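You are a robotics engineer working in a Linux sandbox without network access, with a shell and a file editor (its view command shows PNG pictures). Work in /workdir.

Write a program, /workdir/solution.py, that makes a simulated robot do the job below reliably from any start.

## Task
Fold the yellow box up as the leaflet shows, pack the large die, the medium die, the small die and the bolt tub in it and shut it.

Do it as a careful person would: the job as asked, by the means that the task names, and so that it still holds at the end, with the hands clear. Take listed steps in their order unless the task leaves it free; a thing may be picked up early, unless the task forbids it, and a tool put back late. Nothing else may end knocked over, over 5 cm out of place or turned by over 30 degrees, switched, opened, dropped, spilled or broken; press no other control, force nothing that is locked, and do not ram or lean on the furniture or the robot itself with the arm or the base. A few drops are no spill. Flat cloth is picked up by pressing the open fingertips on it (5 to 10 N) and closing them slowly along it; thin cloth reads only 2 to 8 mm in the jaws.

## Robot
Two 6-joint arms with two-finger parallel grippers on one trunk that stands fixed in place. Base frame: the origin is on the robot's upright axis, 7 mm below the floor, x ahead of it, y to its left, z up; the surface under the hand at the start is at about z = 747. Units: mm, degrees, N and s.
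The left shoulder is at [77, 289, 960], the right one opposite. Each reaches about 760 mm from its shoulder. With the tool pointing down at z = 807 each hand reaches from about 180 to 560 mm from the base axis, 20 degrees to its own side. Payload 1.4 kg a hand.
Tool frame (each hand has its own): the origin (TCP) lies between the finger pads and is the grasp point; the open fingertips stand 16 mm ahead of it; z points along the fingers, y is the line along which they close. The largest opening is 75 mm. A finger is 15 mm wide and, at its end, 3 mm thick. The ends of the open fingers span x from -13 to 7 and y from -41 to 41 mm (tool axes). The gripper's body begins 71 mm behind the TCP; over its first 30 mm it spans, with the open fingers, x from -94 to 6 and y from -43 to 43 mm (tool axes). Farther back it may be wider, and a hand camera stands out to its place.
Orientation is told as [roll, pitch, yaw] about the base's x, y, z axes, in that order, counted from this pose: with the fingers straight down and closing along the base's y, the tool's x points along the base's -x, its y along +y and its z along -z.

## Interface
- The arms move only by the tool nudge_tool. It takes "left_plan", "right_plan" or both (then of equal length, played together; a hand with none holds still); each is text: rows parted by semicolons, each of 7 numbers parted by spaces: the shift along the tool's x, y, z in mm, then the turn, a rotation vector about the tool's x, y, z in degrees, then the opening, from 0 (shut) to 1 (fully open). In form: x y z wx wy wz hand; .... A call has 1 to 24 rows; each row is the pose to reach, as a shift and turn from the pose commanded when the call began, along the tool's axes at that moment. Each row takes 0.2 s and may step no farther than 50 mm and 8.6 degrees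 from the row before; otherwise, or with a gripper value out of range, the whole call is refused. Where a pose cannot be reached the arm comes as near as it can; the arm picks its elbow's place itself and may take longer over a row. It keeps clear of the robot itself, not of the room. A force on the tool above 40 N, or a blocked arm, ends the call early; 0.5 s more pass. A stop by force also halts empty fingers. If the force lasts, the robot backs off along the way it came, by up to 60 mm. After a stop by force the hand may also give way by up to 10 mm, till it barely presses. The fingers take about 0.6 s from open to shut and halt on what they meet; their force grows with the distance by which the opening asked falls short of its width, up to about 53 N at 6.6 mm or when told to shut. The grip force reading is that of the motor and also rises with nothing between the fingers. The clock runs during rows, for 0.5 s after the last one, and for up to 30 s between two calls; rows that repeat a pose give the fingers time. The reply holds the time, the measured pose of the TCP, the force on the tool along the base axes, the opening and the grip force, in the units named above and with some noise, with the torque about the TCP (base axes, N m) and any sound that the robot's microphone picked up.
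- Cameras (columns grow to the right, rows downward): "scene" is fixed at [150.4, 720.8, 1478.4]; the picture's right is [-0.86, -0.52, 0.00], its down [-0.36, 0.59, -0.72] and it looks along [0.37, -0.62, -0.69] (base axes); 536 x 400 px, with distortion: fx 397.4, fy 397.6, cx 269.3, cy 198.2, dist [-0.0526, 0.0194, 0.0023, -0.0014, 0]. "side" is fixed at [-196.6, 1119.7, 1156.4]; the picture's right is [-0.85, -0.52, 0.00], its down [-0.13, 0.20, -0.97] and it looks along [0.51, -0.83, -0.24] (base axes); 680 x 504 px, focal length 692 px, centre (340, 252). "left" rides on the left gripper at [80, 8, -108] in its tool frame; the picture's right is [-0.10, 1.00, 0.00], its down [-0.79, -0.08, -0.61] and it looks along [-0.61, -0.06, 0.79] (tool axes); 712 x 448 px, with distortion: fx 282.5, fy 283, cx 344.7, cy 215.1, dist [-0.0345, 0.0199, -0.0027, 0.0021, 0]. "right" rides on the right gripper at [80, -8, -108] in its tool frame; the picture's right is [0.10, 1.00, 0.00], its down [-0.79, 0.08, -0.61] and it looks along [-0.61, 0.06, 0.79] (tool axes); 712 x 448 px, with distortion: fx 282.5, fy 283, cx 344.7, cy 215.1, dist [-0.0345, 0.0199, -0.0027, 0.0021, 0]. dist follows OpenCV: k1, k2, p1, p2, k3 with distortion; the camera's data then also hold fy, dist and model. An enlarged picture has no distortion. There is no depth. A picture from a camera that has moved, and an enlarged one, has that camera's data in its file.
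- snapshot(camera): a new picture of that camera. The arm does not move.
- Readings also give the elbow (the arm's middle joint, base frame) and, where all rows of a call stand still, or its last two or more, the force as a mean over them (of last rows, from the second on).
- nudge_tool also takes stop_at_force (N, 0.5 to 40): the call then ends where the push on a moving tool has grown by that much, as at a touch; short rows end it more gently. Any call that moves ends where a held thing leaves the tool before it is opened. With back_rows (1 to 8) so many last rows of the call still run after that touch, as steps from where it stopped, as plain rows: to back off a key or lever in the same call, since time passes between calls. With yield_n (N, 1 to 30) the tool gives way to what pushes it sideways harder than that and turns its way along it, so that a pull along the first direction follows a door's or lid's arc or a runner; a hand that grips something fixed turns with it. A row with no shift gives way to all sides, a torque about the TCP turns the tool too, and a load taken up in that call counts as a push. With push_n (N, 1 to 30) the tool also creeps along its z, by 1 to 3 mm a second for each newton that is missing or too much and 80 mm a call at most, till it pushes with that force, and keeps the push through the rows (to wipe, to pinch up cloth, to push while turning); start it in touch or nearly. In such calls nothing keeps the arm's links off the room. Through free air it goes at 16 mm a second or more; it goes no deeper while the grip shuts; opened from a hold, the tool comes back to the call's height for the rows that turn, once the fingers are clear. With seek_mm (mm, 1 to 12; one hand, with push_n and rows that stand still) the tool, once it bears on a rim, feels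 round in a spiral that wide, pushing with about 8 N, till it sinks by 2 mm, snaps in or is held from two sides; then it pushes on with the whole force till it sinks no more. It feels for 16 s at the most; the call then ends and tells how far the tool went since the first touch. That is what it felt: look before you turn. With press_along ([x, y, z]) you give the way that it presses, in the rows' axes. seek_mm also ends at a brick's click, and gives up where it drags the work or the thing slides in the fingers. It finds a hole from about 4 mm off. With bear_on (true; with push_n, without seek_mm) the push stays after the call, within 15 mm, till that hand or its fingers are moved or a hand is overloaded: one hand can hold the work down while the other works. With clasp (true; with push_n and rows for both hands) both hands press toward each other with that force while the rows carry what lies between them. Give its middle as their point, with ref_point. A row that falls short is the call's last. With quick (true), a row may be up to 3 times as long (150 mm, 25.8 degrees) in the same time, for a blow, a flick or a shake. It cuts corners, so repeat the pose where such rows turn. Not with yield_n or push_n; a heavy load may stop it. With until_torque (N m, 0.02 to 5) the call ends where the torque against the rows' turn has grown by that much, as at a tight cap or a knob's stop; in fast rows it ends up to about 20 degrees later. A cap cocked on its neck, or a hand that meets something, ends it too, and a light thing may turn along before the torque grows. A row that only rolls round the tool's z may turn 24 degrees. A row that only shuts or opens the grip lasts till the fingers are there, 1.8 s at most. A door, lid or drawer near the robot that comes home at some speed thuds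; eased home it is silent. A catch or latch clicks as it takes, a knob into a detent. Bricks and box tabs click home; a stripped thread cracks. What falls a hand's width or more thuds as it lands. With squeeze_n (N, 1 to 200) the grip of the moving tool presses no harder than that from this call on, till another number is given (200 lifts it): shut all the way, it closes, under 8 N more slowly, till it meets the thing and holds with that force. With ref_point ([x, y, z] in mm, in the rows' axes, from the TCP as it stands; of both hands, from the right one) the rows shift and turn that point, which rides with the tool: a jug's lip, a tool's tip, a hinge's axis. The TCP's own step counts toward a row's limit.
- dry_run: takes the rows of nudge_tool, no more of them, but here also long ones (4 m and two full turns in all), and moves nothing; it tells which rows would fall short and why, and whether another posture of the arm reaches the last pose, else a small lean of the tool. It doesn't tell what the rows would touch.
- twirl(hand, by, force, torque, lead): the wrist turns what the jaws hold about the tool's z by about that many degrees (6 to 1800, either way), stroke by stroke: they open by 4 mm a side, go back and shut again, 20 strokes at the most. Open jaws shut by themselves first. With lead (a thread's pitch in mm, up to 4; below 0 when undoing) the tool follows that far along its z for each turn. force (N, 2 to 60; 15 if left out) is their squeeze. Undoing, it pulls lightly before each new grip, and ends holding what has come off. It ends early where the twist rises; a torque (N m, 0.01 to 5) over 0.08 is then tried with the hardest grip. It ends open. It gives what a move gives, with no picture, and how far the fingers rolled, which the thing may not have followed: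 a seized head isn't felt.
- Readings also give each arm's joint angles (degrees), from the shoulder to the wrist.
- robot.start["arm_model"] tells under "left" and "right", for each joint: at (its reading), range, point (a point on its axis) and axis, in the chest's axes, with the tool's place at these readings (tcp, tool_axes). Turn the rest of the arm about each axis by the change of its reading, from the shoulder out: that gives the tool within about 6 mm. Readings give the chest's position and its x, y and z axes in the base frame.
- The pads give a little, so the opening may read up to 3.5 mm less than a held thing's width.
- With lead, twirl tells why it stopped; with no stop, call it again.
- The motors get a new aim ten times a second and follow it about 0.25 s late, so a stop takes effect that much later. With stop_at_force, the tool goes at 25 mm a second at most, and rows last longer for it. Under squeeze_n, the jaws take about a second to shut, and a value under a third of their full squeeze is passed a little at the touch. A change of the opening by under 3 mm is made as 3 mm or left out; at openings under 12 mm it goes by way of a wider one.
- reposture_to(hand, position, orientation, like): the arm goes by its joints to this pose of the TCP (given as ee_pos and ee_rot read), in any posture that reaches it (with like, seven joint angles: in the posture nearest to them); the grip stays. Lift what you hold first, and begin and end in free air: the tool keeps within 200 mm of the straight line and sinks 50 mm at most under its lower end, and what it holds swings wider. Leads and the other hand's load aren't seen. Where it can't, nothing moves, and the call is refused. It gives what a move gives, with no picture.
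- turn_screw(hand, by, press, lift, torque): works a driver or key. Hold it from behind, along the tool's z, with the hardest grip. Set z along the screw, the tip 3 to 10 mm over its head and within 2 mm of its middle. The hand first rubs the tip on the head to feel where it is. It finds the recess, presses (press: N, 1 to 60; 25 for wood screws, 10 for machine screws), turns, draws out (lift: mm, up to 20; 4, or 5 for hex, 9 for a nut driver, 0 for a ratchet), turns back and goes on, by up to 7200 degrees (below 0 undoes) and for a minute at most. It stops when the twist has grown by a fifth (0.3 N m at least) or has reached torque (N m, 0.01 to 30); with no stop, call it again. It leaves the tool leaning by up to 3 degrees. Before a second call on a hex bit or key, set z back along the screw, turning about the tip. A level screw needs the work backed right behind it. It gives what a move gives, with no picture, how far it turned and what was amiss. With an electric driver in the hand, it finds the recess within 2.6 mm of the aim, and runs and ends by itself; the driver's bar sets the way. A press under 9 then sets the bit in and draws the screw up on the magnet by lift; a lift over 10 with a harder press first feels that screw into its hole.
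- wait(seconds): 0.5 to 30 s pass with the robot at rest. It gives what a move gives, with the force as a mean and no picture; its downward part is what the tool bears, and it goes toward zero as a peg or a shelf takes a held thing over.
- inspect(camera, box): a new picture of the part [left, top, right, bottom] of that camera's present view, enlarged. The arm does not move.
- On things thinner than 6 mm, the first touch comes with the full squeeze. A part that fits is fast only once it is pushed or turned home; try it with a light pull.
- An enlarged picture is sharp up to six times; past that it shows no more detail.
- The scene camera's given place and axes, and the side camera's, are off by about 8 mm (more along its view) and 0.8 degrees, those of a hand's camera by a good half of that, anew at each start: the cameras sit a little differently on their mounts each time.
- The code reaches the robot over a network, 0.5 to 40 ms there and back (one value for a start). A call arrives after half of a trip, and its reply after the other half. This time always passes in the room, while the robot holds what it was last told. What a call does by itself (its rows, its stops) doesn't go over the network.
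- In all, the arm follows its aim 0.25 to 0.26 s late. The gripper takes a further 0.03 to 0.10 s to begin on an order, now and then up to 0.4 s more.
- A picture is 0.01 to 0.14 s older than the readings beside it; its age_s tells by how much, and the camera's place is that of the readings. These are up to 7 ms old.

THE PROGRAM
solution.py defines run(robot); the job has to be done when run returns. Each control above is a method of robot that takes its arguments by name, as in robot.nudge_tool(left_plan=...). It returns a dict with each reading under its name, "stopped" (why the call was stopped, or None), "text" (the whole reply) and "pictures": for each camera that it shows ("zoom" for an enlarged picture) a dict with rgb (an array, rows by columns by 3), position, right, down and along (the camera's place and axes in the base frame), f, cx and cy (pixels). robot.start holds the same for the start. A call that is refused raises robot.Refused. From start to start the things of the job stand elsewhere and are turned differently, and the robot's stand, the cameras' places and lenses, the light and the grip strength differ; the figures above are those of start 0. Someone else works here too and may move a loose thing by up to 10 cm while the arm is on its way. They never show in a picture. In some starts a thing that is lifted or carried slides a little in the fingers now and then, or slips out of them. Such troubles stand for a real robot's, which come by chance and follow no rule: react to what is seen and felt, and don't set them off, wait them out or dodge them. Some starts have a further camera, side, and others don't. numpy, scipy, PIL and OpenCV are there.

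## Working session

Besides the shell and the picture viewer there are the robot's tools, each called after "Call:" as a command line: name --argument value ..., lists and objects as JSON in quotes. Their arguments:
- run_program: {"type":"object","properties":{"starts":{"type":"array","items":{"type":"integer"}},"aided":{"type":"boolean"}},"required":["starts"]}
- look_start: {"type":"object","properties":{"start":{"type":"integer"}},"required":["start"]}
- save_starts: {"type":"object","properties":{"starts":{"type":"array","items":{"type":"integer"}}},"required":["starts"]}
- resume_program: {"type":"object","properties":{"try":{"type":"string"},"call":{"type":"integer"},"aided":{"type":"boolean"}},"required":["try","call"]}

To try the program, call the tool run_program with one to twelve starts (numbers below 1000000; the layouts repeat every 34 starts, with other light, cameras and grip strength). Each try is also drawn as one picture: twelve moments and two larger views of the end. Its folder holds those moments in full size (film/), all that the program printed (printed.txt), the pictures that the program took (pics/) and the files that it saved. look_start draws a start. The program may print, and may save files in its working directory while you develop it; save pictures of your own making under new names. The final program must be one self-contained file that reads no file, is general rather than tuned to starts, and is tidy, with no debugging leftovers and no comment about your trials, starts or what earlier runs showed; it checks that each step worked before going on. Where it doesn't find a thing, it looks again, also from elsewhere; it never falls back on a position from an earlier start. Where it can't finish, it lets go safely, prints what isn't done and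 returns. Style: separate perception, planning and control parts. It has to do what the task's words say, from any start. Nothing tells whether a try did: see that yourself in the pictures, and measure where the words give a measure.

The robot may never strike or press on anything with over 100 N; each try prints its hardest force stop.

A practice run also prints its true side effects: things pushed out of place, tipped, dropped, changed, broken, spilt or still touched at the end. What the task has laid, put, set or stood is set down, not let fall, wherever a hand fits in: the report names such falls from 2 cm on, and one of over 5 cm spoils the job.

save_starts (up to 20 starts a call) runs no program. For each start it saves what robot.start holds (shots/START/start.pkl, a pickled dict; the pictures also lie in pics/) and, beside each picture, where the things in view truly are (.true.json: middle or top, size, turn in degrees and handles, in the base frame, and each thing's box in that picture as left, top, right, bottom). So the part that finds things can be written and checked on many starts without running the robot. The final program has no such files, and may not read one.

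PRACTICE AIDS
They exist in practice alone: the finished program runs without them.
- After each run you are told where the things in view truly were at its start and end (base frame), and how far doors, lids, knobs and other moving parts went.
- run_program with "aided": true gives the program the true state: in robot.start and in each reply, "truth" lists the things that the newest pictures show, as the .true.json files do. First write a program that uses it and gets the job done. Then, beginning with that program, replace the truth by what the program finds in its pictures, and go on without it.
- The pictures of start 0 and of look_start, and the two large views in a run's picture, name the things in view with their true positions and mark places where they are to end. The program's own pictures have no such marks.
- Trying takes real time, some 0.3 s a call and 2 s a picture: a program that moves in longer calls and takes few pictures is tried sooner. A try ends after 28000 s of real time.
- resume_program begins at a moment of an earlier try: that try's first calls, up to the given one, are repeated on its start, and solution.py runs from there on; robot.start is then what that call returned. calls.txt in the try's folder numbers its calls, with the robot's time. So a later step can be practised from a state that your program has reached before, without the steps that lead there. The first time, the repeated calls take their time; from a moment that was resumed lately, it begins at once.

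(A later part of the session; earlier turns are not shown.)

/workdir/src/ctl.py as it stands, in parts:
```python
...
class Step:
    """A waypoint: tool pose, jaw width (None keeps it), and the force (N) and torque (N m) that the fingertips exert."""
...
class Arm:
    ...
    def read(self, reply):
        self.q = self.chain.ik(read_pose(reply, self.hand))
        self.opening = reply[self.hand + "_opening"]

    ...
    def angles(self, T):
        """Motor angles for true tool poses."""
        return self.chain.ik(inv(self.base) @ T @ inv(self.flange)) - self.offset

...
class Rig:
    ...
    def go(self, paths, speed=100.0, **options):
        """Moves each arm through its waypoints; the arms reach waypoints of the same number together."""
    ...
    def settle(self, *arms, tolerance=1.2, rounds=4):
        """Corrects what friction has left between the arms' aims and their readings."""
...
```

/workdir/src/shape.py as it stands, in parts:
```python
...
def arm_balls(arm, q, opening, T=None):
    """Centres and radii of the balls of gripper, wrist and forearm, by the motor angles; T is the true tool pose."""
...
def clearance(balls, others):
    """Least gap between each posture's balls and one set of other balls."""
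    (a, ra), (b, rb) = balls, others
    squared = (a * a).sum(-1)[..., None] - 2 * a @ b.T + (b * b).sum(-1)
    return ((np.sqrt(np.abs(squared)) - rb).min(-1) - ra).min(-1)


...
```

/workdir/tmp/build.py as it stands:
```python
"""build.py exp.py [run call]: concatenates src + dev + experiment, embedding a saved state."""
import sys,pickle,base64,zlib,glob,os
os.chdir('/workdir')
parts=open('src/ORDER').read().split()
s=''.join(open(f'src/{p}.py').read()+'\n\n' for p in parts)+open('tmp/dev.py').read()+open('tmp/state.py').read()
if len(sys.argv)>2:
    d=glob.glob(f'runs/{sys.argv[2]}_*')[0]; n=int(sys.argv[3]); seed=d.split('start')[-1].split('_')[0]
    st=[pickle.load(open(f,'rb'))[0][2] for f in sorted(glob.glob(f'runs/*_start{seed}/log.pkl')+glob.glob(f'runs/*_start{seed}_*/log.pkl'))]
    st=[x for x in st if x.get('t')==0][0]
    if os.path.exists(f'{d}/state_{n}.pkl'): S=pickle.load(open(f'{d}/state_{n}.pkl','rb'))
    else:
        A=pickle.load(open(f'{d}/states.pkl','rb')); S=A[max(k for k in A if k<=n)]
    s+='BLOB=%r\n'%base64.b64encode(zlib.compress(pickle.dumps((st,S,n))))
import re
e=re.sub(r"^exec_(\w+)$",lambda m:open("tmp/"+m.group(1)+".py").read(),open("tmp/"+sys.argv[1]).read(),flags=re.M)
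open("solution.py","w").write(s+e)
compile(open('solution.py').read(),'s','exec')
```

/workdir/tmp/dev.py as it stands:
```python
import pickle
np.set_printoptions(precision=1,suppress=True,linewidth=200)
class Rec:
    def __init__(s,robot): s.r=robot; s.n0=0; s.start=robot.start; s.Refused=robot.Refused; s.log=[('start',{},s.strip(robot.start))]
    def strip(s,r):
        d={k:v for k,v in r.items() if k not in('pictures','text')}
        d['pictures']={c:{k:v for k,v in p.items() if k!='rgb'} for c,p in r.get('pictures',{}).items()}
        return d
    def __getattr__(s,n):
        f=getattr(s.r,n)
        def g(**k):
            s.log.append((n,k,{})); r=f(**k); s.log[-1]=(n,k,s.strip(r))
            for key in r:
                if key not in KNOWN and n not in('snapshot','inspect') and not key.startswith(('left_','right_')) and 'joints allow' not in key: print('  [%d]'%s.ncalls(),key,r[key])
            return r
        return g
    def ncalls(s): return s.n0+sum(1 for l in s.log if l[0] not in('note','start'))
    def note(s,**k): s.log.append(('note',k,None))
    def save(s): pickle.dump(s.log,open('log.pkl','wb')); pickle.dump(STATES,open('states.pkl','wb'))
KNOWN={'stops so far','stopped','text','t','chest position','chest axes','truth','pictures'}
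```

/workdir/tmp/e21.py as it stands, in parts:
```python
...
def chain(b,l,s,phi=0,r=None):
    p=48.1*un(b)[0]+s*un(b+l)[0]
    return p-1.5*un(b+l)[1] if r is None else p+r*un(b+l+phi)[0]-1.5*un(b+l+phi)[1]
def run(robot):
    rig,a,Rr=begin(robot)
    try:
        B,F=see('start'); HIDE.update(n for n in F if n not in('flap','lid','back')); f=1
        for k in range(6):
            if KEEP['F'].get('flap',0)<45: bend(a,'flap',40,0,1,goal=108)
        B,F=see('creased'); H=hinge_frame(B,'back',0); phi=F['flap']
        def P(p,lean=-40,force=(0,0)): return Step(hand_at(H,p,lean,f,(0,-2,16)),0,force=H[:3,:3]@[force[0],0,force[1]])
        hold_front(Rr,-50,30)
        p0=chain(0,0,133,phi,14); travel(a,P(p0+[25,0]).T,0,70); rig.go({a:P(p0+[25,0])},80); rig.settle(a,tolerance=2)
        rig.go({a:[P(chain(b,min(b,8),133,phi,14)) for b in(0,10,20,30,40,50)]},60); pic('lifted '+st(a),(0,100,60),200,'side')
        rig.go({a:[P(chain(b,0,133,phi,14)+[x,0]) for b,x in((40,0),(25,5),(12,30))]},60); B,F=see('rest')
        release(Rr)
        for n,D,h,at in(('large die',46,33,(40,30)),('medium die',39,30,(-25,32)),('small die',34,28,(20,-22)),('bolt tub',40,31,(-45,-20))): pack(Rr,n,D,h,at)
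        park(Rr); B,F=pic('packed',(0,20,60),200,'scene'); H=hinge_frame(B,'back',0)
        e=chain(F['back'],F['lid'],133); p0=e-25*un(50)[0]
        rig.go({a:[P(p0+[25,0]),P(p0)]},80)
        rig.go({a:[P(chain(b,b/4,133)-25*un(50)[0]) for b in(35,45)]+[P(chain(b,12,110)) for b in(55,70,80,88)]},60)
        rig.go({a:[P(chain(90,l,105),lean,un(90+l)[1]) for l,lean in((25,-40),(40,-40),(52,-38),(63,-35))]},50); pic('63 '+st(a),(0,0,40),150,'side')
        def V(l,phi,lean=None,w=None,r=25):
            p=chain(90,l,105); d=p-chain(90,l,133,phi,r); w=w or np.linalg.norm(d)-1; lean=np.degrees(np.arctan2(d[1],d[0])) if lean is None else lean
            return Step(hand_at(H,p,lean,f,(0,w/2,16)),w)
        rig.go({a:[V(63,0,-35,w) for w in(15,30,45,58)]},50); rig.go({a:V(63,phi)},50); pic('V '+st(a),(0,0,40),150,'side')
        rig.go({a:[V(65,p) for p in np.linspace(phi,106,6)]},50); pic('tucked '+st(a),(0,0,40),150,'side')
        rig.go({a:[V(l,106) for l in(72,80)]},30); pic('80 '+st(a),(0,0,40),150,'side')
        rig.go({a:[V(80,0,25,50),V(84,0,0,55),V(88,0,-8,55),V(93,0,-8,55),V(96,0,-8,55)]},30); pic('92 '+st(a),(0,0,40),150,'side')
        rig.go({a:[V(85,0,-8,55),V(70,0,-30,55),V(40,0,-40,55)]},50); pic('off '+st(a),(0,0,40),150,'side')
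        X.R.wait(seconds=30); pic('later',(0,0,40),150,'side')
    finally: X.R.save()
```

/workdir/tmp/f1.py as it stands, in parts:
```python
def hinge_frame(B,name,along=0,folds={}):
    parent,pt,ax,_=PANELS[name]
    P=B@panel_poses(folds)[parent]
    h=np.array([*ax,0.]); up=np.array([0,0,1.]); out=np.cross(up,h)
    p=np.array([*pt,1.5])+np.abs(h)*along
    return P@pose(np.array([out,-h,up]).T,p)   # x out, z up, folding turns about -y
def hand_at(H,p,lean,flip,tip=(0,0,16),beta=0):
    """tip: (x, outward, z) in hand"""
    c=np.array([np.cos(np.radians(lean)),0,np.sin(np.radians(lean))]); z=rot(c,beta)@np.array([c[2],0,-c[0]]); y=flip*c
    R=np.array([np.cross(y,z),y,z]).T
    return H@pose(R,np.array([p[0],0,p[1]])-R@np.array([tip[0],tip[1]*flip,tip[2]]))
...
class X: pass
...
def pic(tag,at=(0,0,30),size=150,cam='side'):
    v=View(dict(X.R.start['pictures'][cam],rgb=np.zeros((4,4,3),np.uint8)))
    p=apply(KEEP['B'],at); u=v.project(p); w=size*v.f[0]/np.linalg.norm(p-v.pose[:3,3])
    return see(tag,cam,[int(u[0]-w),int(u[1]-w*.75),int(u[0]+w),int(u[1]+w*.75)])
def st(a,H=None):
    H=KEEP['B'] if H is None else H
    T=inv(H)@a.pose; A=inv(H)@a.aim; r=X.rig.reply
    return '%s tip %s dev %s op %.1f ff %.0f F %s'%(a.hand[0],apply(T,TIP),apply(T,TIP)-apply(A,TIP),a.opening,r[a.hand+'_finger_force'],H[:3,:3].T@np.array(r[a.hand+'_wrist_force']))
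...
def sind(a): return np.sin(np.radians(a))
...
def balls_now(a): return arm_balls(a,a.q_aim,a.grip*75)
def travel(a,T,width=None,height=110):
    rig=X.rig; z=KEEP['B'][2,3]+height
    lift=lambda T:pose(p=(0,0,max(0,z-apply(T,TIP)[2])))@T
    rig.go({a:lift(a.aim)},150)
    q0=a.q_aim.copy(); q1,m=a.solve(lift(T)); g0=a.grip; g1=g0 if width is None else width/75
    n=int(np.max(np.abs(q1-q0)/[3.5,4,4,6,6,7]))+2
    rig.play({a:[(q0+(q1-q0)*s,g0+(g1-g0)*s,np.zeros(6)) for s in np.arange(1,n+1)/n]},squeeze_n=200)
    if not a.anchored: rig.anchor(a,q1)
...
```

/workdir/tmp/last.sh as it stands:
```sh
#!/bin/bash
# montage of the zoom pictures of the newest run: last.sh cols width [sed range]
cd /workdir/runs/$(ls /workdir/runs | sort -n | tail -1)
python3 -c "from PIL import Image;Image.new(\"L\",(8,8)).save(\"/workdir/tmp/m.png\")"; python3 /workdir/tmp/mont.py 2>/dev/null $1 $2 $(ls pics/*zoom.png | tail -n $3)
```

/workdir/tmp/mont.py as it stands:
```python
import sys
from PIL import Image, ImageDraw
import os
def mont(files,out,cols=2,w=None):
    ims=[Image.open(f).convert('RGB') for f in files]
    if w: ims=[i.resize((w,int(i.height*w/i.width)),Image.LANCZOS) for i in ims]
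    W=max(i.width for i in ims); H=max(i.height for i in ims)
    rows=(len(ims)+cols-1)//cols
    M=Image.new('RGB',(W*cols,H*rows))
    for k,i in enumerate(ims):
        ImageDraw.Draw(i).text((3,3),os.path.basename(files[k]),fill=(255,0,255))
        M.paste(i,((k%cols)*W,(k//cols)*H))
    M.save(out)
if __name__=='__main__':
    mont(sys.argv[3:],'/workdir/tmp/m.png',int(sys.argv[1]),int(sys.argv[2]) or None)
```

Call:
resume_program --try "092_start10" --call 601 --aided true

```text
start 10: the program crashed; ended at 1161 s after 119 calls; force stops 0; side effects: die box lid is still touched; die box flap is still touched; picture: runs/095_start10/film.png
truly, at the start (base frame, mm): yellow box middle [433.0, 79.0, 733.0], turned 8.0 degrees; large die middle [606.0, -165.0, 748.0], turned -45.0 degrees; yellow box inside top [433.0, 81.0, 734.0], turned 8.0 degrees; medium die middle [403.0, -212.0, 746.0], turned 47.0 degrees; small die middle [490.0, -215.0, 745.0], turned 85.0 degrees; bolt tub middle [366.0, -135.0, 747.0], turned 47.0 degrees; yellow box left side middle [324.0, 64.0, 733.0], turned to 0.0 degrees (shut 90.0, open 0.0); yellow box left front ear middle [337.0, -32.0, 733.0], turned to -0.0 degrees (shut 90.0, open 0.0); yellow box left back ear middle [311.0, 159.0, 733.0], turned to 0.0 degrees (shut 90.0, open 0.0); yellow box front wall middle [446.0, -15.0, 733.0], turned to -0.0 degrees (shut 90.0, open 0.0); yellow box wall top middle [450.0, -43.0, 733.0], turned to -0.0 degrees (shut 90.0, open 0.0); yellow box back wall middle [420.0, 174.0, 733.0], turned to -0.0 degrees (shut 90.0, open 0.0); yellow box inner wall middle [454.0, -69.0, 733.0], turned to 0.0 degrees (shut 90.0, open 0.0); yellow box left lid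 wing middle [309.0, 253.0, 733.0], turned to 0.0 degrees (shut 90.0, open 0.0); yellow box lid middle [408.0, 264.0, 733.0], turned to -0.0 degrees (shut 90.0, open 0.0); yellow box right side middle [543.0, 94.0, 733.0], turned to 0.0 degrees (shut 90.0, open 0.0)
truly, at the end (base frame, mm): yellow box middle [404.0, 93.0, 733.0], turned 14.0 degrees; large die middle [434.0, 126.0, 751.0], turned -44.0 degrees; yellow box inside top [403.0, 94.0, 734.0], turned 14.0 degrees; medium die middle [371.0, 119.0, 749.0], turned 47.0 degrees; small die middle [490.0, -215.0, 745.0], turned 85.0 degrees; bolt tub middle [364.0, 61.0, 750.0], turned 46.0 degrees; yellow box lid flap middle [419.0, 30.0, 832.0], turned to 53.2 degrees (shut 90.0, open 0.0); yellow box lid middle [401.0, 104.0, 811.0], turned to 62.6 degrees (shut 90.0, open 0.0); yellow box wall top middle [420.0, 26.0, 781.0], turned to 87.0 degrees (shut 90.0, open 0.0); yellow box inner wall middle [419.0, 30.0, 757.0], turned to 92.1 degrees (shut 90.0, open 0.0); yellow box front wall middle [421.0, 23.0, 757.0], turned to 89.4 degrees (shut 90.0, open 0.0); yellow box right lid wing middle [480.0, 113.0, 796.0], turned to 98.6 degrees (shut 90.0, open 0.0); yellow box left lid wing middle [326.0, 74.0, 796.0], turned to 98.0 degrees (shut 90.0, open 0.0); yellow box right front ear middle [476.0, 40.0, 757.0], turned to 89.6 degrees (shut 90.0, open 0.0); yellow box left front ear middle [365.0, 13.0, 756.0], turned to 89.6 degrees (shut 90.0, open 0.0); yellow box right side middle [488.0, 114.0, 757.0], turned to 89.2 degrees (shut 90.0, open 0.0)
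truly, parts that move: yellow box left side turns from 90 (shut) to 0 (open) degrees: 0 at the start, 0 to 91.6 on the way, 91.6 at the end; yellow box left front ear turns from 90 (shut) to 0 (open) degrees: -0 at the start, -0 to 90.1 on the way, 89.6 at the end; yellow box left back ear turns from 90 (shut) to 0 (open) degrees: 0 at the start, 0 to 166.2 on the way, 89.6 at the end; yellow box front wall turns from 90 (shut) to 0 (open) degrees: -0 at the start, -0 to 90.6 on the way, 89.4 at the end; yellow box wall top turns from 90 (shut) to 0 (open) degrees: -0 at the start, -0 to 90.2 on the way, 87 at the end; yellow box back wall turns from 90 (shut) to 0 (open) degrees: -0 at the start, -0.4 to 90.5 on the way, 90.5 at the end; yellow box inner wall turns from 90 (shut) to 0 (open) degrees: 0 at the start, 0 to 92.4 on the way, 92.1 at the end; yellow box left lid wing turns from 90 (shut) to 0 (open) degrees: 0 at the start, 0 to 98.1 on the way, 98 at the end
start #602 box 395 89 yaw 12.9 tilt 0 flap=58 inner=91 nw=98 top=89 front=90 fw=99 nfe=90 nbe=88 ns=92 fs=89 fbe=76 ffe=90
  pin (np.float64(72.5), (-50, -68, 51)) r tip [-63.4 -67.9  43.2] dev [-13.4   0.1  -7.8] op 0.0 ff 43 F [-3.9 -2.6 22.9]
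  ear -1 0 [[114.0, -158.0], [99.0, -105.0], [74.0, -60.0]] 50.0
  ear 1 17 [[87.0, 17.0], [87.0, 63.0], [88.0, 109.0]] 59.0
  gripped l tip [44.6 80.4 28.9] dev [-0.5  2.1 -1.1] op 2.2 ff 25 F [-2.7  1.5  1.4] #623 box 395 89 yaw 12.9 tilt 0 flap=58 nw=98 fw=99 nbe=88 fbe=76
  turned l tip [69.8 30.4 29.3] dev [-7.6  4.3 -0.3] op 4.4 ff 24 F [ 3.  -1.3  0.9] #626 box 396 89 yaw 12.9 tilt 0 flap=58 nw=98 fw=99 nbe=88 fbe=155
  done #628 box 396 89 yaw 13.1 tilt 0 flap=58 nw=98 fw=99 nbe=88 fbe=88
creased #642 box 396 87 yaw 13.3 tilt 0 flap=58 nw=98 fw=99 nbe=88 fbe=88
  gripped l tip [ -2.1 263.7  16.6] dev [-2.1 -2.  -2.8] op 2.6 ff 26 F [-0.8  1.3  2.9] #650 box 396 87 yaw 13.2 tilt 0 flap=56 nw=98 fw=99 nbe=88 fbe=88
  raised l tip [ -2.3 144.3 185.3] dev [-2.1  4.5 -3.6] op 2.2 ff 26 F [-4.4  4.6 -3.3] #652 box 396 88 yaw 13.4 tilt 0 lid=11 flap=32 nw=98 fw=99 nbe=88 fbe=88
  done #656 box 396 88 yaw 13.6 tilt 0 lid=11 flap=50 nw=98 back=21 fw=99 nbe=88 fbe=88
packed #713 box 396 88 yaw 13.6 tilt 0 flap=50 nw=98 back=21 fw=99 nbe=88 fbe=88
63 l tip [  0.2 -19.7  94.6] dev [ 0.2  0.  -2.9] op 0.0 ff 38 F [-3.5  3.1  0.7] #717 box 396 88 yaw 13.7 tilt 0 lid=65 flap=50 nw=98 back=90 fw=99 nbe=88 fbe=88
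V l tip [ -1.6 -44.4 100.1] dev [-1.7  0.9 -0. ] op 49.2 ff 0 F [-4.6  5.1  0.3] #720 box 396 88 yaw 13.5 tilt 0 lid=63 flap=53 nw=98 back=90 fw=99 nbe=88 fbe=88
Traceback (most recent call last):
  File "solution.py", line 1198, in run
    rig.go({a:[V(65,p) for p in np.linspace(phi,106,6)]},50); pic('tucked '+st(a),(0,0,40),150,'side')
    ~~~~~~^^^^^^^^^^^^^^^^^^^^^^^^^^^^^^^^^^^^^^^^^^^^^^^^^^
  File "solution.py", line 619, in go
    raise Unreachable(f"{arm.hand} hand misses {goal.T[:3, 3].round()} by {miss:.0f} at {q.round()}")
<run_path>.Unreachable: left hand misses [406.  44. 835.] by 8 at [ 35.  65.  40.  86. 101.  52.]
```

```bash
cd /workdir && bash tmp/last.sh 4 420 12
```

```text
(no output)
```

View /workdir/tmp/m.png

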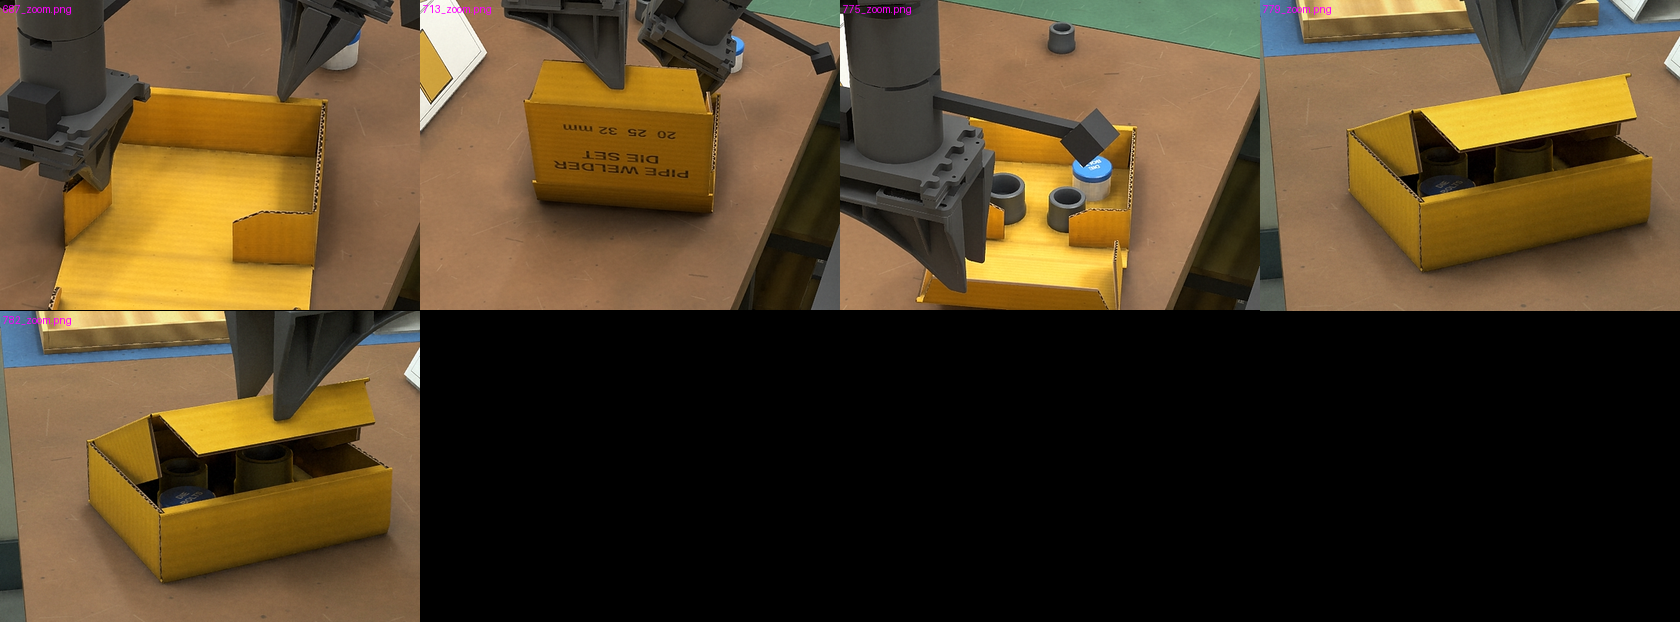

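```bash
cd /workdir && python3 - <<'EOF'
s=open('tmp/e21.py').read()
a=s.index("        for k in range(6):")
s=s[:a]+'''        H=hinge_frame(B,'back',0)
        def V(l,phi,lean=None,w=None,r=25):
            p=chain(90,l,88); d=p-chain(90,l,133,phi,r); w=w or np.linalg.norm(d)-1; lean=np.degrees(np.arctan2(d[1],d[0])) if lean is None else lean
            return Step(hand_at(H,p,lean,f,(0,w/2,16)),w)
        rig.go({a:V(63,50)},50)
        rig.go({a:[V(l,p) for l,p in zip(np.linspace(63,68,8),np.linspace(50,108,8))]},50); pic('tucked '+st(a),(0,0,40),150,'side')
        rig.go({a:[V(l,108) for l in(72,80)]},30); pic('80 '+st(a),(0,0,40),150,'side')
        rig.go({a:[V(80,0,8,55),V(84,0,0,55),V(88,0,-8,55),V(93,0,-8,55),V(96,0,-8,55)]},30); pic('92 '+st(a),(0,0,40),150,'side')
        rig.go({a:[V(85,0,-8,55),V(70,0,-30,55),V(40,0,-40,55)]},50); pic('off '+st(a),(0,0,40),150,'side')
        X.R.wait(seconds=30); pic('later',(0,0,40),150,'side')
    finally: X.R.save()
'''
open('tmp/e25.py','w').write(s)
EOF
python3 tmp/build.py e25.py 095 720
```

```text
(no output)
```

Call:
resume_program --try "095_start10" --call 720 --aided true

```text
start 10: the program crashed; ended at 1167 s after 4 calls; force stops 0; side effects: die box flap is still touched; picture: runs/096_start10/film.png
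truly, at the start (base frame, mm): yellow box middle [433.0, 79.0, 733.0], turned 8.0 degrees; large die middle [606.0, -165.0, 748.0], turned -45.0 degrees; yellow box inside top [433.0, 81.0, 734.0], turned 8.0 degrees; medium die middle [403.0, -212.0, 746.0], turned 47.0 degrees; small die middle [490.0, -215.0, 745.0], turned 85.0 degrees; bolt tub middle [366.0, -135.0, 747.0], turned 47.0 degrees; yellow box left side middle [324.0, 64.0, 733.0], turned to 0.0 degrees (shut 90.0, open 0.0); yellow box left front ear middle [337.0, -32.0, 733.0], turned to -0.0 degrees (shut 90.0, open 0.0); yellow box left back ear middle [311.0, 159.0, 733.0], turned to 0.0 degrees (shut 90.0, open 0.0); yellow box front wall middle [446.0, -15.0, 733.0], turned to -0.0 degrees (shut 90.0, open 0.0); yellow box wall top middle [450.0, -43.0, 733.0], turned to -0.0 degrees (shut 90.0, open 0.0); yellow box back wall middle [420.0, 174.0, 733.0], turned to -0.0 degrees (shut 90.0, open 0.0); yellow box inner wall middle [454.0, -69.0, 733.0], turned to 0.0 degrees (shut 90.0, open 0.0); yellow box left lid wing middle [309.0, 253.0, 733.0], turned to 0.0 degrees (shut 90.0, open 0.0); yellow box lid middle [408.0, 264.0, 733.0], turned to -0.0 degrees (shut 90.0, open 0.0); yellow box right side middle [543.0, 94.0, 733.0], turned to 0.0 degrees (shut 90.0, open 0.0)
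truly, at the end (base frame, mm): yellow box middle [404.0, 93.0, 733.0], turned 14.0 degrees; large die middle [434.0, 127.0, 751.0], turned -44.0 degrees; medium die middle [371.0, 117.0, 749.0], turned 43.0 degrees; small die middle [490.0, -215.0, 745.0], turned 85.0 degrees; bolt tub middle [364.0, 62.0, 750.0], turned 46.0 degrees; yellow box lid flap middle [419.0, 32.0, 808.0], turned to 70.5 degrees (shut 90.0, open 0.0); yellow box wall top middle [420.0, 27.0, 781.0], turned to 87.0 degrees (shut 90.0, open 0.0); yellow box lid middle [401.0, 105.0, 802.0], turned to 75.7 degrees (shut 90.0, open 0.0); yellow box inner wall middle [419.0, 30.0, 757.0], turned to 92.1 degrees (shut 90.0, open 0.0); yellow box front wall middle [421.0, 23.0, 757.0], turned to 89.4 degrees (shut 90.0, open 0.0); yellow box right lid wing middle [480.0, 116.0, 786.0], turned to 98.4 degrees (shut 90.0, open 0.0); yellow box left lid wing middle [326.0, 77.0, 786.0], turned to 98.0 degrees (shut 90.0, open 0.0); yellow box right side middle [488.0, 114.0, 757.0], turned to 89.2 degrees (shut 90.0, open 0.0); yellow box left side middle [320.0, 72.0, 757.0], turned to 91.6 degrees (shut 90.0, open 0.0); yellow box back wall middle [386.0, 164.0, 757.0], turned to 85.4 degrees (shut 90.0, open 0.0); yellow box right back ear middle [445.0, 174.0, 757.0], turned to 89.2 degrees (shut 90.0, open 0.0)
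truly, parts that move: yellow box left side turns from 90 (shut) to 0 (open) degrees: 0 at the start, 0 to 91.6 on the way, 91.6 at the end; yellow box left front ear turns from 90 (shut) to 0 (open) degrees: -0 at the start, -0 to -0 on the way, -0 at the end; yellow box left back ear turns from 90 (shut) to 0 (open) degrees: 0 at the start, 0 to 89.7 on the way, 89.7 at the end; yellow box front wall turns from 90 (shut) to 0 (open) degrees: -0 at the start, -0 to 90.6 on the way, 89.4 at the end; yellow box wall top turns from 90 (shut) to 0 (open) degrees: -0 at the start, -0 to 88.6 on the way, 87 at the end; yellow box back wall turns from 90 (shut) to 0 (open) degrees: -0 at the start, -0.1 to 90.5 on the way, 85.4 at the end; yellow box inner wall turns from 90 (shut) to 0 (open) degrees: 0 at the start, 0 to 92.4 on the way, 92.1 at the end; yellow box left lid wing turns from 90 (shut) to 0 (open) degrees: 0 at the start, 0 to 98.1 on the way, 98 at the end
start #721 box 396 88 yaw 13.5 tilt 0 lid=62 flap=53 inner=92 nw=98 top=87 front=89 back=90 fw=99 nfe=90 nbe=88 ns=92 fs=89 fbe=88 ffe=90
tucked l tip [ -1.5 -40.9  82.1] dev [-1.5 -9.1  2.7] op 45.5 ff 0 F [-3.6  3.1  1.3] #724 box 395 88 yaw 13.7 tilt 0 lid=76 flap=70 back=90
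Traceback (most recent call last):
  File "solution.py", line 1178, in run
    rig.go({a:[V(l,108) for l in(72,80)]},30); pic('80 '+st(a),(0,0,40),150,'side')
    ~~~~~~^^^^^^^^^^^^^^^^^^^^^^^^^^^^^^^^^^^
  File "solution.py", line 619, in go
    raise Unreachable(f"{arm.hand} hand misses {goal.T[:3, 3].round()} by {miss:.0f} at {q.round()}")
<run_path>.Unreachable: left hand misses [406.  47. 803.] by 7 at [ 36.  69.  39.  86. 103.  53.]
```

```bash
cd /workdir && bash tmp/last.sh 3 450 5
```

```text
(no output)
```

View /workdir/tmp/m.png

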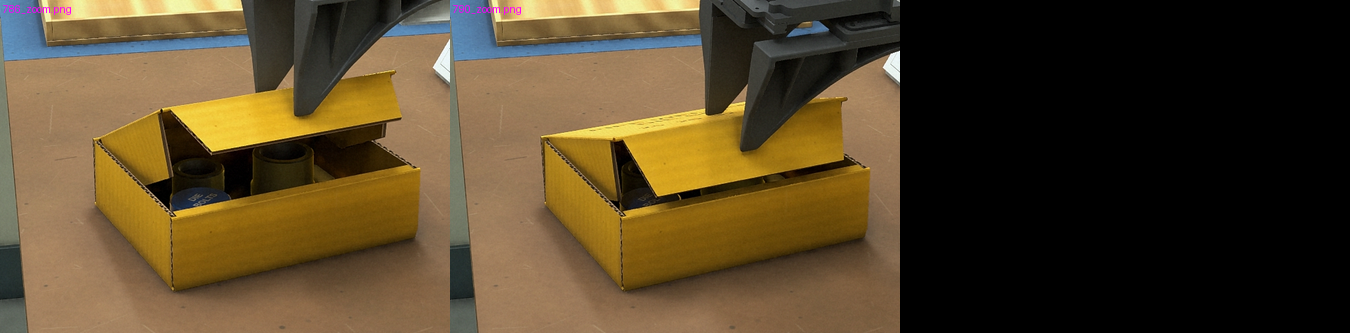

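```bash
cd /workdir && python3 - <<'EOF'
s=open('tmp/e21.py').read()
a=s.index("        for k in range(6):")
s=s[:a]+'''        H=hinge_frame(B,'back',0)
        def P(p,lean=-5,force=(0,0),w=0): return Step(hand_at(H,p,lean,f,(0,-w/2,16)),w,force=H[:3,:3]@[force[0],0,force[1]])
        Q=lambda y,z,**k:P((y-71.5,z-1.5),**k)
        rig.go({a:[Q(-68,96,lean=10,w=45),Q(-70,96,lean=10,w=22),Q(-72,96,lean=10),Q(-72,96),Q(-81,96)]},40); rig.settle(a,tolerance=2); pic('edge '+st(a),(0,0,40),150,'side')
        rig.go({a:[P(chain(90,l,133,p,34)+[-3*sind(l+p-90),0],force=((p-50)/25,0)) for l,p in zip(np.linspace(63,66,8),np.linspace(50,110,8))]},40); pic('tucked '+st(a),(0,0,40),150,'side')
        rig.settle(a,tolerance=2); pic('settled '+st(a),(0,0,40),150,'side')
        rig.go({a:Q(-58,52,force=(2.4,0))},20); pic('down '+st(a),(0,0,40),150,'side')
        rig.go({a:[Q(-66,55),Q(-80,58),Q(-80,110)]},30); pic('let go '+st(a),(0,0,40),150,'side')
        rig.go({a:[Q(-35,110),Q(-40,70),Q(-42,48),Q(-42,47,force=(0,-8))]},40); pic('92 '+st(a),(0,0,40),150,'side')
        rig.go({a:[Q(-42,60),Q(-30,110),Q(0,150,lean=-30)]},50); pic('off '+st(a),(0,0,40),150,'side')
        X.R.wait(seconds=30); pic('later',(0,0,40),150,'side')
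    finally: X.R.save()
'''
open('tmp/e25.py','w').write(s)
EOF
python3 tmp/build.py e25.py 096 724
```

```text
(no output)
```

Call:
resume_program --try "096_start10" --call 724 --aided true

```text
start 10: the program ran to its end; ended at 1223 s after 19 calls; force stops 0; side effects: none; picture: runs/097_start10/film.png
truly, at the start (base frame, mm): yellow box middle [433.0, 79.0, 733.0], turned 8.0 degrees; large die middle [606.0, -165.0, 748.0], turned -45.0 degrees; yellow box inside top [433.0, 81.0, 734.0], turned 8.0 degrees; medium die middle [403.0, -212.0, 746.0], turned 47.0 degrees; small die middle [490.0, -215.0, 745.0], turned 85.0 degrees; bolt tub middle [366.0, -135.0, 747.0], turned 47.0 degrees; yellow box left side middle [324.0, 64.0, 733.0], turned to 0.0 degrees (shut 90.0, open 0.0); yellow box left front ear middle [337.0, -32.0, 733.0], turned to -0.0 degrees (shut 90.0, open 0.0); yellow box left back ear middle [311.0, 159.0, 733.0], turned to 0.0 degrees (shut 90.0, open 0.0); yellow box front wall middle [446.0, -15.0, 733.0], turned to -0.0 degrees (shut 90.0, open 0.0); yellow box wall top middle [450.0, -43.0, 733.0], turned to -0.0 degrees (shut 90.0, open 0.0); yellow box back wall middle [420.0, 174.0, 733.0], turned to -0.0 degrees (shut 90.0, open 0.0); yellow box inner wall middle [454.0, -69.0, 733.0], turned to 0.0 degrees (shut 90.0, open 0.0); yellow box left lid wing middle [309.0, 253.0, 733.0], turned to 0.0 degrees (shut 90.0, open 0.0); yellow box lid middle [408.0, 264.0, 733.0], turned to -0.0 degrees (shut 90.0, open 0.0); yellow box right side middle [543.0, 94.0, 733.0], turned to 0.0 degrees (shut 90.0, open 0.0)
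truly, at the end (base frame, mm): yellow box middle [404.0, 93.0, 733.0], turned 14.0 degrees; large die middle [434.0, 127.0, 751.0], turned -44.0 degrees; yellow box inside top [403.0, 95.0, 734.0], turned 14.0 degrees; medium die middle [371.0, 117.0, 749.0], turned 43.0 degrees; small die middle [490.0, -215.0, 745.0], turned 85.0 degrees; bolt tub middle [364.0, 62.0, 750.0], turned 46.0 degrees; yellow box lid flap middle [378.0, 195.0, 911.0], turned to 58.1 degrees (shut 90.0, open 0.0); yellow box lid middle [376.0, 202.0, 833.0], turned to 37.7 degrees (shut 90.0, open 0.0); yellow box right lid wing middle [457.0, 205.0, 838.0], turned to 98.4 degrees (shut 90.0, open 0.0); yellow box left lid wing middle [303.0, 166.0, 838.0], turned to 98.0 degrees (shut 90.0, open 0.0); yellow box wall top middle [420.0, 27.0, 781.0], turned to 87.0 degrees (shut 90.0, open 0.0); yellow box inner wall middle [419.0, 30.0, 757.0], turned to 92.1 degrees (shut 90.0, open 0.0); yellow box front wall middle [421.0, 24.0, 757.0], turned to 89.4 degrees (shut 90.0, open 0.0); yellow box right side middle [488.0, 114.0, 757.0], turned to 89.2 degrees (shut 90.0, open 0.0); yellow box right back ear middle [445.0, 175.0, 757.0], turned to 87.9 degrees (shut 90.0, open 0.0); yellow box left side middle [320.0, 72.0, 757.0], turned to 91.6 degrees (shut 90.0, open 0.0)
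truly, parts that move: yellow box left side turns from 90 (shut) to 0 (open) degrees: 0 at the start, 0 to 91.6 on the way, 91.6 at the end; yellow box left front ear turns from 90 (shut) to 0 (open) degrees: -0 at the start, -0 to 89.6 on the way, 89.6 at the end; yellow box left back ear turns from 90 (shut) to 0 (open) degrees: 0 at the start, 0 to 88.2 on the way, 88.2 at the end; yellow box front wall turns from 90 (shut) to 0 (open) degrees: -0 at the start, -0 to 89.4 on the way, 89.4 at the end; yellow box wall top turns from 90 (shut) to 0 (open) degrees: -0 at the start, -0 to 87 on the way, 87 at the end; yellow box back wall turns from 90 (shut) to 0 (open) degrees: -0 at the start, -0 to 45.8 on the way, 45.8 at the end; yellow box inner wall turns from 90 (shut) to 0 (open) degrees: 0 at the start, 0 to 92.1 on the way, 92.1 at the end; yellow box left lid wing turns from 90 (shut) to 0 (open) degrees: 0 at the start, 0 to 98 on the way, 98 at the end
start #725 box 395 88 yaw 13.7 tilt 0 lid=76 flap=70 inner=92 nw=98 top=87 front=89 back=90 fw=98 nfe=90 nbe=88 ns=92 fs=89 fbe=88 ffe=90
edge l tip [ -1.1 -79.9  95.2] dev [-1.1  1.1 -0.8] op 0.0 ff 38 F [-5.4  6.3 -0.3] #728 box 395 88 yaw 13.7 tilt 0 lid=76 flap=70 back=46
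tucked l tip [ -5.8 -44.8  61.6] dev [-5.8 12.2 -8.3] op 0.0 ff 38 F [ 5.2 -6.2 -1.3] #730 box 395 88 yaw 13.7 tilt 0 lid=38 flap=70 back=46
settled l tip [  1.2 -56.6  69.9] dev [1.2 0.4 0. ] op 0.0 ff 38 F [ 2.6 -2.7 -1. ] #733 box 395 88 yaw 13.7 tilt 0 lid=38 flap=70 back=46
down l tip [ -5.6 -49.1  48.2] dev [-5.6  9.  -3.8] op 0.0 ff 39 F [-0.3  1.1  2.4] #735 box 395 88 yaw 13.7 tilt 0 lid=38 flap=70 back=46
let go l tip [ -2.8 -77.2 103.5] dev [-2.8  2.9 -6.5] op 0.0 ff 38 F [-0.4  0.6 -2. ] #737 box 395 88 yaw 13.7 tilt 0 lid=38 flap=70 back=46
92 l tip [-11.3 -30.2  21.8] dev [-11.3  11.8 -25.2] op 0.0 ff 38 F [ 0.3 -0.4  2.1] #739 box 395 88 yaw 13.7 tilt 0 lid=38 flap=70 back=46
off l tip [  0.7  -0.9 146.8] dev [ 0.6 -0.8 -3.3] op 0.0 ff 39 F [ 4.  -3.4 -0.2] #741 box 395 88 yaw 13.7 tilt 0 lid=38 flap=58 back=46
later #743 box 395 88 yaw 13.7 tilt 0 lid=38 flap=58 back=46
```

```bash
cd /workdir && bash tmp/last.sh 4 420 8
```

```text
(no output)
```

View /workdir/tmp/m.png

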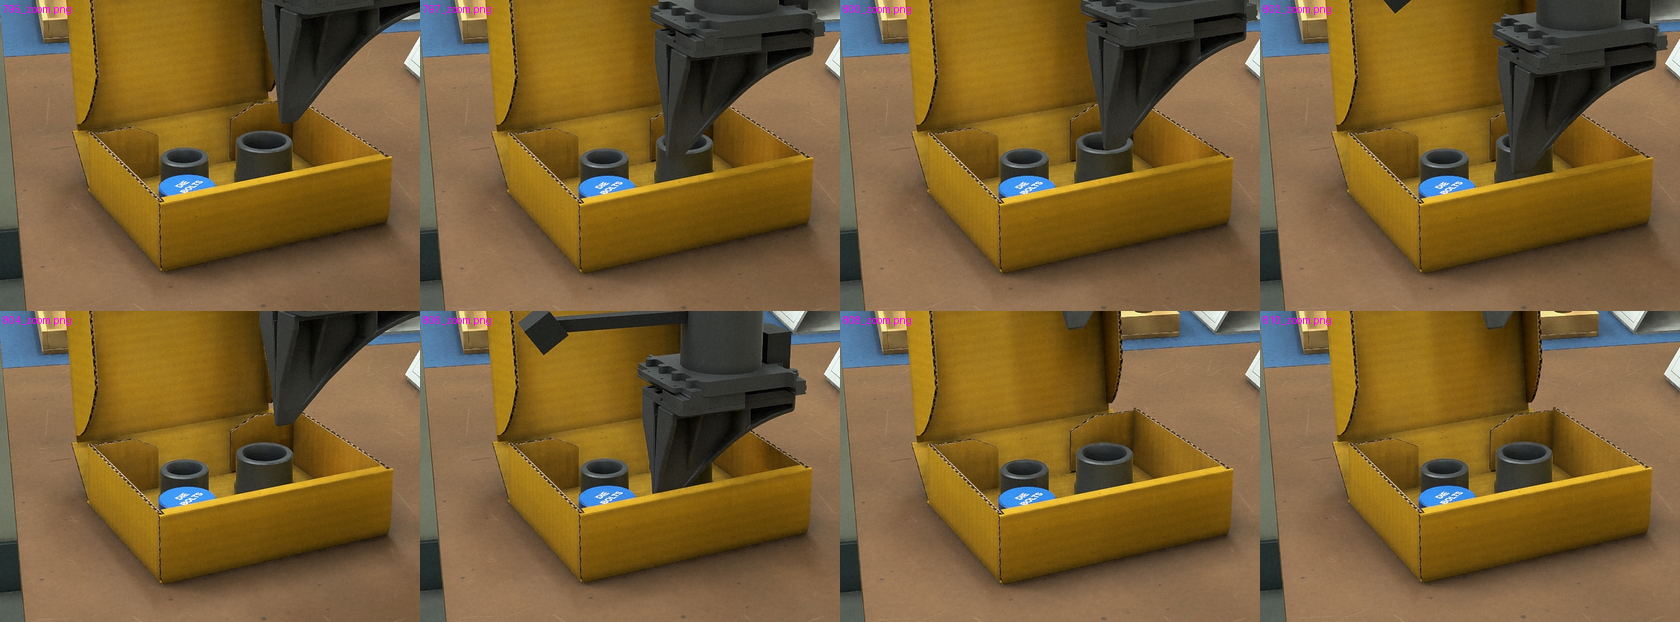

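```bash
cd /workdir && python3 - <<'EOF'
s=open('tmp/e21.py').read()
a=s.index("        for k in range(6):")
s=s[:a]+'''        H=hinge_frame(B,'back',0); Hf=hinge_frame(B,'front',0)
        def P(p,lean=-40,force=(0,0)): return Step(hand_at(H,p,lean,f,(0,-2,16)),0,force=H[:3,:3]@[force[0],0,force[1]])
        C=lambda y,z,push=0:Step(hand_at(Hf,(-y-71.5,z-1.5),-40,-1),0,force=B[:3,1]*push)
        rig.go({a:[P((-110,200),-30),P((-40,240),-40),P((70,220),-40),P((85,70),-40)]},100)
        rig.go({a:[P(chain(b,42,25)) for b in(46,60,75,92)]},50); pic('90 '+st(a),(0,0,40),150,'side')
        rig.go({a:[P(chain(90,l,s),-35) for l,s in((50,35),(58,55),(64,80),(66,95))]},50); rig.settle(a,tolerance=2); pic('66 '+st(a),(0,0,40),150,'side')
        print('clear',clearance(arm_balls(Rr,Rr.angles(C(-48,72).T),0),balls_now(a)))
        travel(Rr,C(-100,96).T,0,96); rig.settle(Rr,tolerance=2)
        rig.go({Rr:[C(-78,86),C(-64,77,1.5),C(-50,73,2)]},30); pic('tucked '+st(Rr),(0,0,40),150,'side')
        rig.go({a:P(chain(90,80,95),-35,(0,-1)),Rr:C(-58,58,2)},20); pic('down '+st(a),(0,0,40),150,'side')
        rig.go({Rr:[C(-80,65),C(-130,100)]},50)
        rig.go({a:[P(chain(90,90,100),-35,(0,-2)),P(chain(90,92,100),-35,(0,-8))]},30); pic('92 '+st(a),(0,0,40),150,'side')
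        rig.go({a:[P(chain(90,l,100),-35) for l in(90,70,50,20)]},50); pic('off '+st(a),(0,0,40),150,'side')
        X.R.wait(seconds=30); pic('later',(0,0,40),150,'side')
    finally: X.R.save()
'''
open('tmp/e25.py','w').write(s)
EOF
python3 tmp/build.py e25.py 097 743
```

```text
(no output)
```

Call:
resume_program --try "097_start10" --call 743 --aided true

```text
start 10: the program ran to its end; ended at 1288 s after 25 calls; force stops 0; side effects: none; picture: runs/098_start10/film.png
truly, at the start (base frame, mm): yellow box middle [433.0, 79.0, 733.0], turned 8.0 degrees; large die middle [606.0, -165.0, 748.0], turned -45.0 degrees; yellow box inside top [433.0, 81.0, 734.0], turned 8.0 degrees; medium die middle [403.0, -212.0, 746.0], turned 47.0 degrees; small die middle [490.0, -215.0, 745.0], turned 85.0 degrees; bolt tub middle [366.0, -135.0, 747.0], turned 47.0 degrees; yellow box left side middle [324.0, 64.0, 733.0], turned to 0.0 degrees (shut 90.0, open 0.0); yellow box left front ear middle [337.0, -32.0, 733.0], turned to -0.0 degrees (shut 90.0, open 0.0); yellow box left back ear middle [311.0, 159.0, 733.0], turned to 0.0 degrees (shut 90.0, open 0.0); yellow box front wall middle [446.0, -15.0, 733.0], turned to -0.0 degrees (shut 90.0, open 0.0); yellow box wall top middle [450.0, -43.0, 733.0], turned to -0.0 degrees (shut 90.0, open 0.0); yellow box back wall middle [420.0, 174.0, 733.0], turned to -0.0 degrees (shut 90.0, open 0.0); yellow box inner wall middle [454.0, -69.0, 733.0], turned to 0.0 degrees (shut 90.0, open 0.0); yellow box left lid wing middle [309.0, 253.0, 733.0], turned to 0.0 degrees (shut 90.0, open 0.0); yellow box lid middle [408.0, 264.0, 733.0], turned to -0.0 degrees (shut 90.0, open 0.0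); yellow box right side middle [543.0, 94.0, 733.0], turned to 0.0 degrees (shut 90.0, open 0.0)
truly, at the end (base frame, mm): yellow box middle [406.0, 84.0, 733.0], turned 13.0 degrees; large die middle [437.0, 118.0, 751.0], turned -45.0 degrees; medium die middle [374.0, 109.0, 749.0], turned 42.0 degrees; small die middle [490.0, -215.0, 745.0], turned 85.0 degrees; bolt tub middle [366.0, 53.0, 750.0], turned 45.0 degrees; yellow box wall top middle [421.0, 17.0, 781.0], turned to 87.0 degrees (shut 90.0, open 0.0); yellow box front wall middle [422.0, 14.0, 757.0], turned to 89.4 degrees (shut 90.0, open 0.0); yellow box inner wall middle [420.0, 21.0, 757.0], turned to 92.2 degrees (shut 90.0, open 0.0); yellow box lid flap middle [419.0, 25.0, 757.0], turned to 85.5 degrees (shut 90.0, open 0.0); yellow box left front ear middle [366.0, 5.0, 756.0], turned to 89.6 degrees (shut 90.0, open 0.0); yellow box lid middle [404.0, 91.0, 779.0], turned to 94.2 degrees (shut 90.0, open 0.0); yellow box back wall middle [390.0, 155.0, 757.0], turned to 87.5 degrees (shut 90.0, open 0.0); yellow box left back ear middle [333.0, 138.0, 756.0], turned to 89.5 degrees (shut 90.0, open 0.0); yellow box right back ear middle [449.0, 164.0, 757.0], turned to 89.4 degrees (shut 90.0, open 0.0); yellow box left lid wing middle [327.0, 71.0, 761.0], turned to 98.0 degrees (shut 90.0, open 0.0); yellow box right lid wing middle [482.0, 106.0, 761.0], turned to 98.1 degrees (shut 90.0, open 0.0)
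truly, parts that move: yellow box left side turns from 90 (shut) to 0 (open) degrees: 0 at the start, 0 to 91.6 on the way, 91.6 at the end; yellow box left front ear turns from 90 (shut) to 0 (open) degrees: -0 at the start, -0 to 89.6 on the way, 89.6 at the end; yellow box left back ear turns from 90 (shut) to 0 (open) degrees: 0 at the start, 0 to 90 on the way, 89.5 at the end; yellow box front wall turns from 90 (shut) to 0 (open) degrees: -0 at the start, -0 to 89.4 on the way, 89.4 at the end; yellow box wall top turns from 90 (shut) to 0 (open) degrees: -0 at the start, -0 to 87 on the way, 87 at the end; yellow box back wall turns from 90 (shut) to 0 (open) degrees: -0 at the start, -0 to 90.5 on the way, 87.5 at the end; yellow box inner wall turns from 90 (shut) to 0 (open) degrees: 0 at the start, 0 to 92.2 on the way, 92.2 at the end; yellow box left lid wing turns from 90 (shut) to 0 (open) degrees: 0 at the start, 0 to 98 on the way, 98 at the end
start #744 box 395 88 yaw 13.7 tilt 0 lid=38 flap=58 inner=92 nw=98 top=87 front=89 back=46 fw=98 nfe=90 nbe=88 ns=92 fs=89 fbe=88 ffe=90
90 l tip [-0.1 58.4 64.6] dev [-0.1  3.3 -2.7] op 0.0 ff 38 F [-3.3  3.1  2.4] #747 box 395 88 yaw 13.7 tilt 0 lid=47 flap=58 back=90
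66 l tip [ -0.6 -11.4  88.2] dev [-0.6  1.7 -0.3] op 0.0 ff 38 F [-1.5  0.6 -0.2] #751 box 396 84 yaw 13.1 tilt 0 lid=66 flap=58 back=90
clear 19.59999748365713
tucked r tip [ -5.6 -49.8  60.2] dev [ -6.2  -4.5 -12.8] op 0.0 ff 40 F [-8.  -4.1  0.4] #759 box 396 84 yaw 13.1 tilt 0 lid=67 flap=112 back=89
down l tip [ -0.6 -13.7  67.9] dev [-0.8  1.7  1.5] op 0.0 ff 38 F [0.3 2.9 6. ] #761 box 396 84 yaw 13.1 tilt 0 lid=79 flap=116 back=90
92 l tip [ -0.6 -19.5  46.1] dev [-0.9  2.6 -0.4] op 0.0 ff 38 F [-0.2  3.2 14.1] #764 box 398 79 yaw 12.4 tilt 0 lid=92 flap=88 back=90
off l tip [ -4.1  51.  139.1] dev [-3.   1.2 -3.8] op 0.0 ff 38 F [ 3.2 -3.2 -1.4] #766 box 398 79 yaw 12.4 tilt 0 lid=94 flap=86 back=88
later #768 box 398 79 yaw 12.4 tilt 0 lid=94 flap=86 back=88
```

```bash
cd /workdir && bash tmp/last.sh 4 420 7
```

```text
(no output)
```

View /workdir/tmp/m.png

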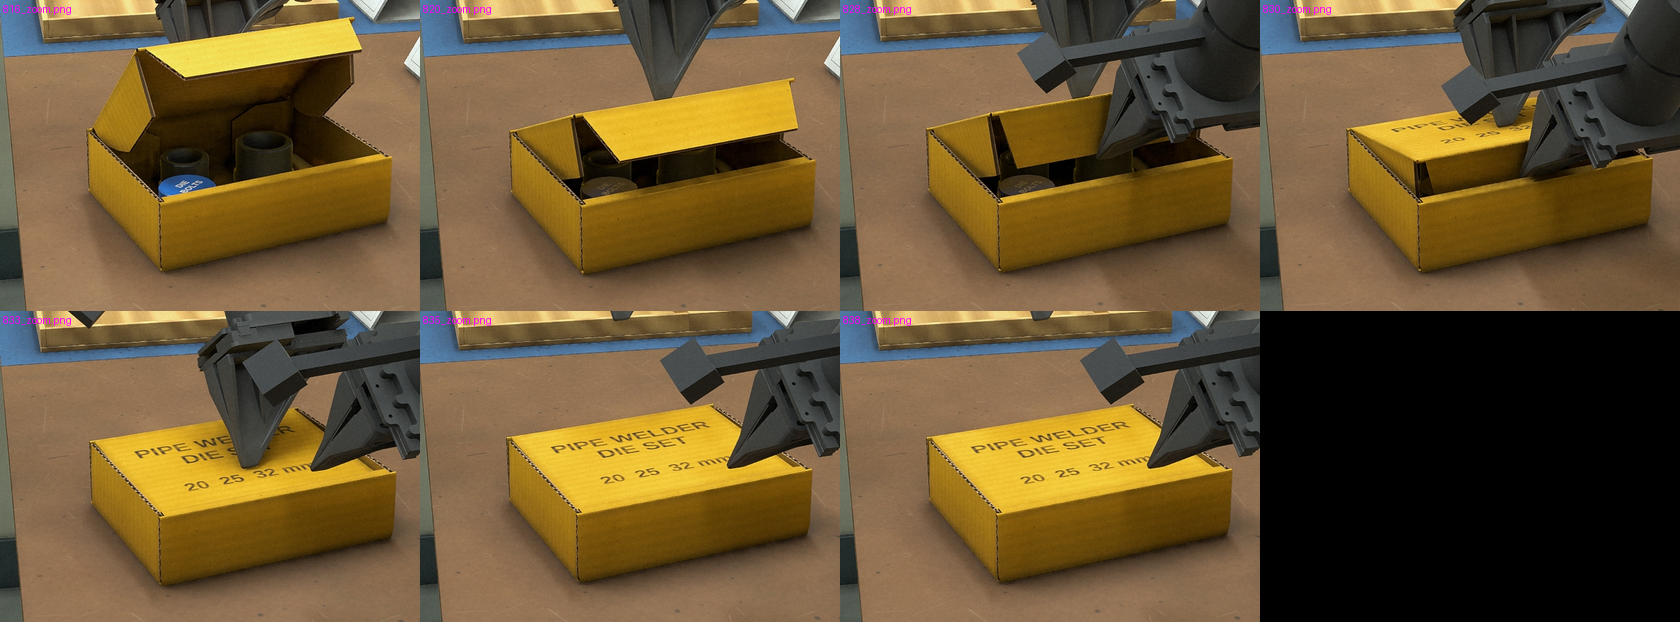

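```bash
cd /workdir && cp tmp/e25.py tmp/keep_close.py
cat tmp/c2.py; python3 tmp/c2.py
```

```text
from lib import *
ims=[]
for s in range(34):
    st=start(s); T=truth(s); z=T['yellow box']['foot_top_z'][0]; v=View(st['pictures']['scene'])
    xs=np.arange(900,50,-3.6); ys=np.arange(720,-360,-3.6)
    g=np.stack([*np.meshgrid(xs,ys,indexing='ij'),np.full((len(xs),len(ys)),z)],-1); p=v.project(g); im=(sample(v.rgb,p)*v.inside(p)[...,None]).astype(np.uint8)
    uv=lambda x,y:(int((720-y)/3.6),int((900-x)/3.6))
    for y in(300,-300): cv2.circle(im,uv(60,y),int(530/3.6),(255,0,0),1)
    cv2.putText(im,'%d'%s,(3,18),0,.6,(0,255,255),2); ims.append(im)
ims+=[ims[0]*0]*2
save(np.vstack([np.hstack(ims[i:i+6]) for i in range(0,36,6)]))
```

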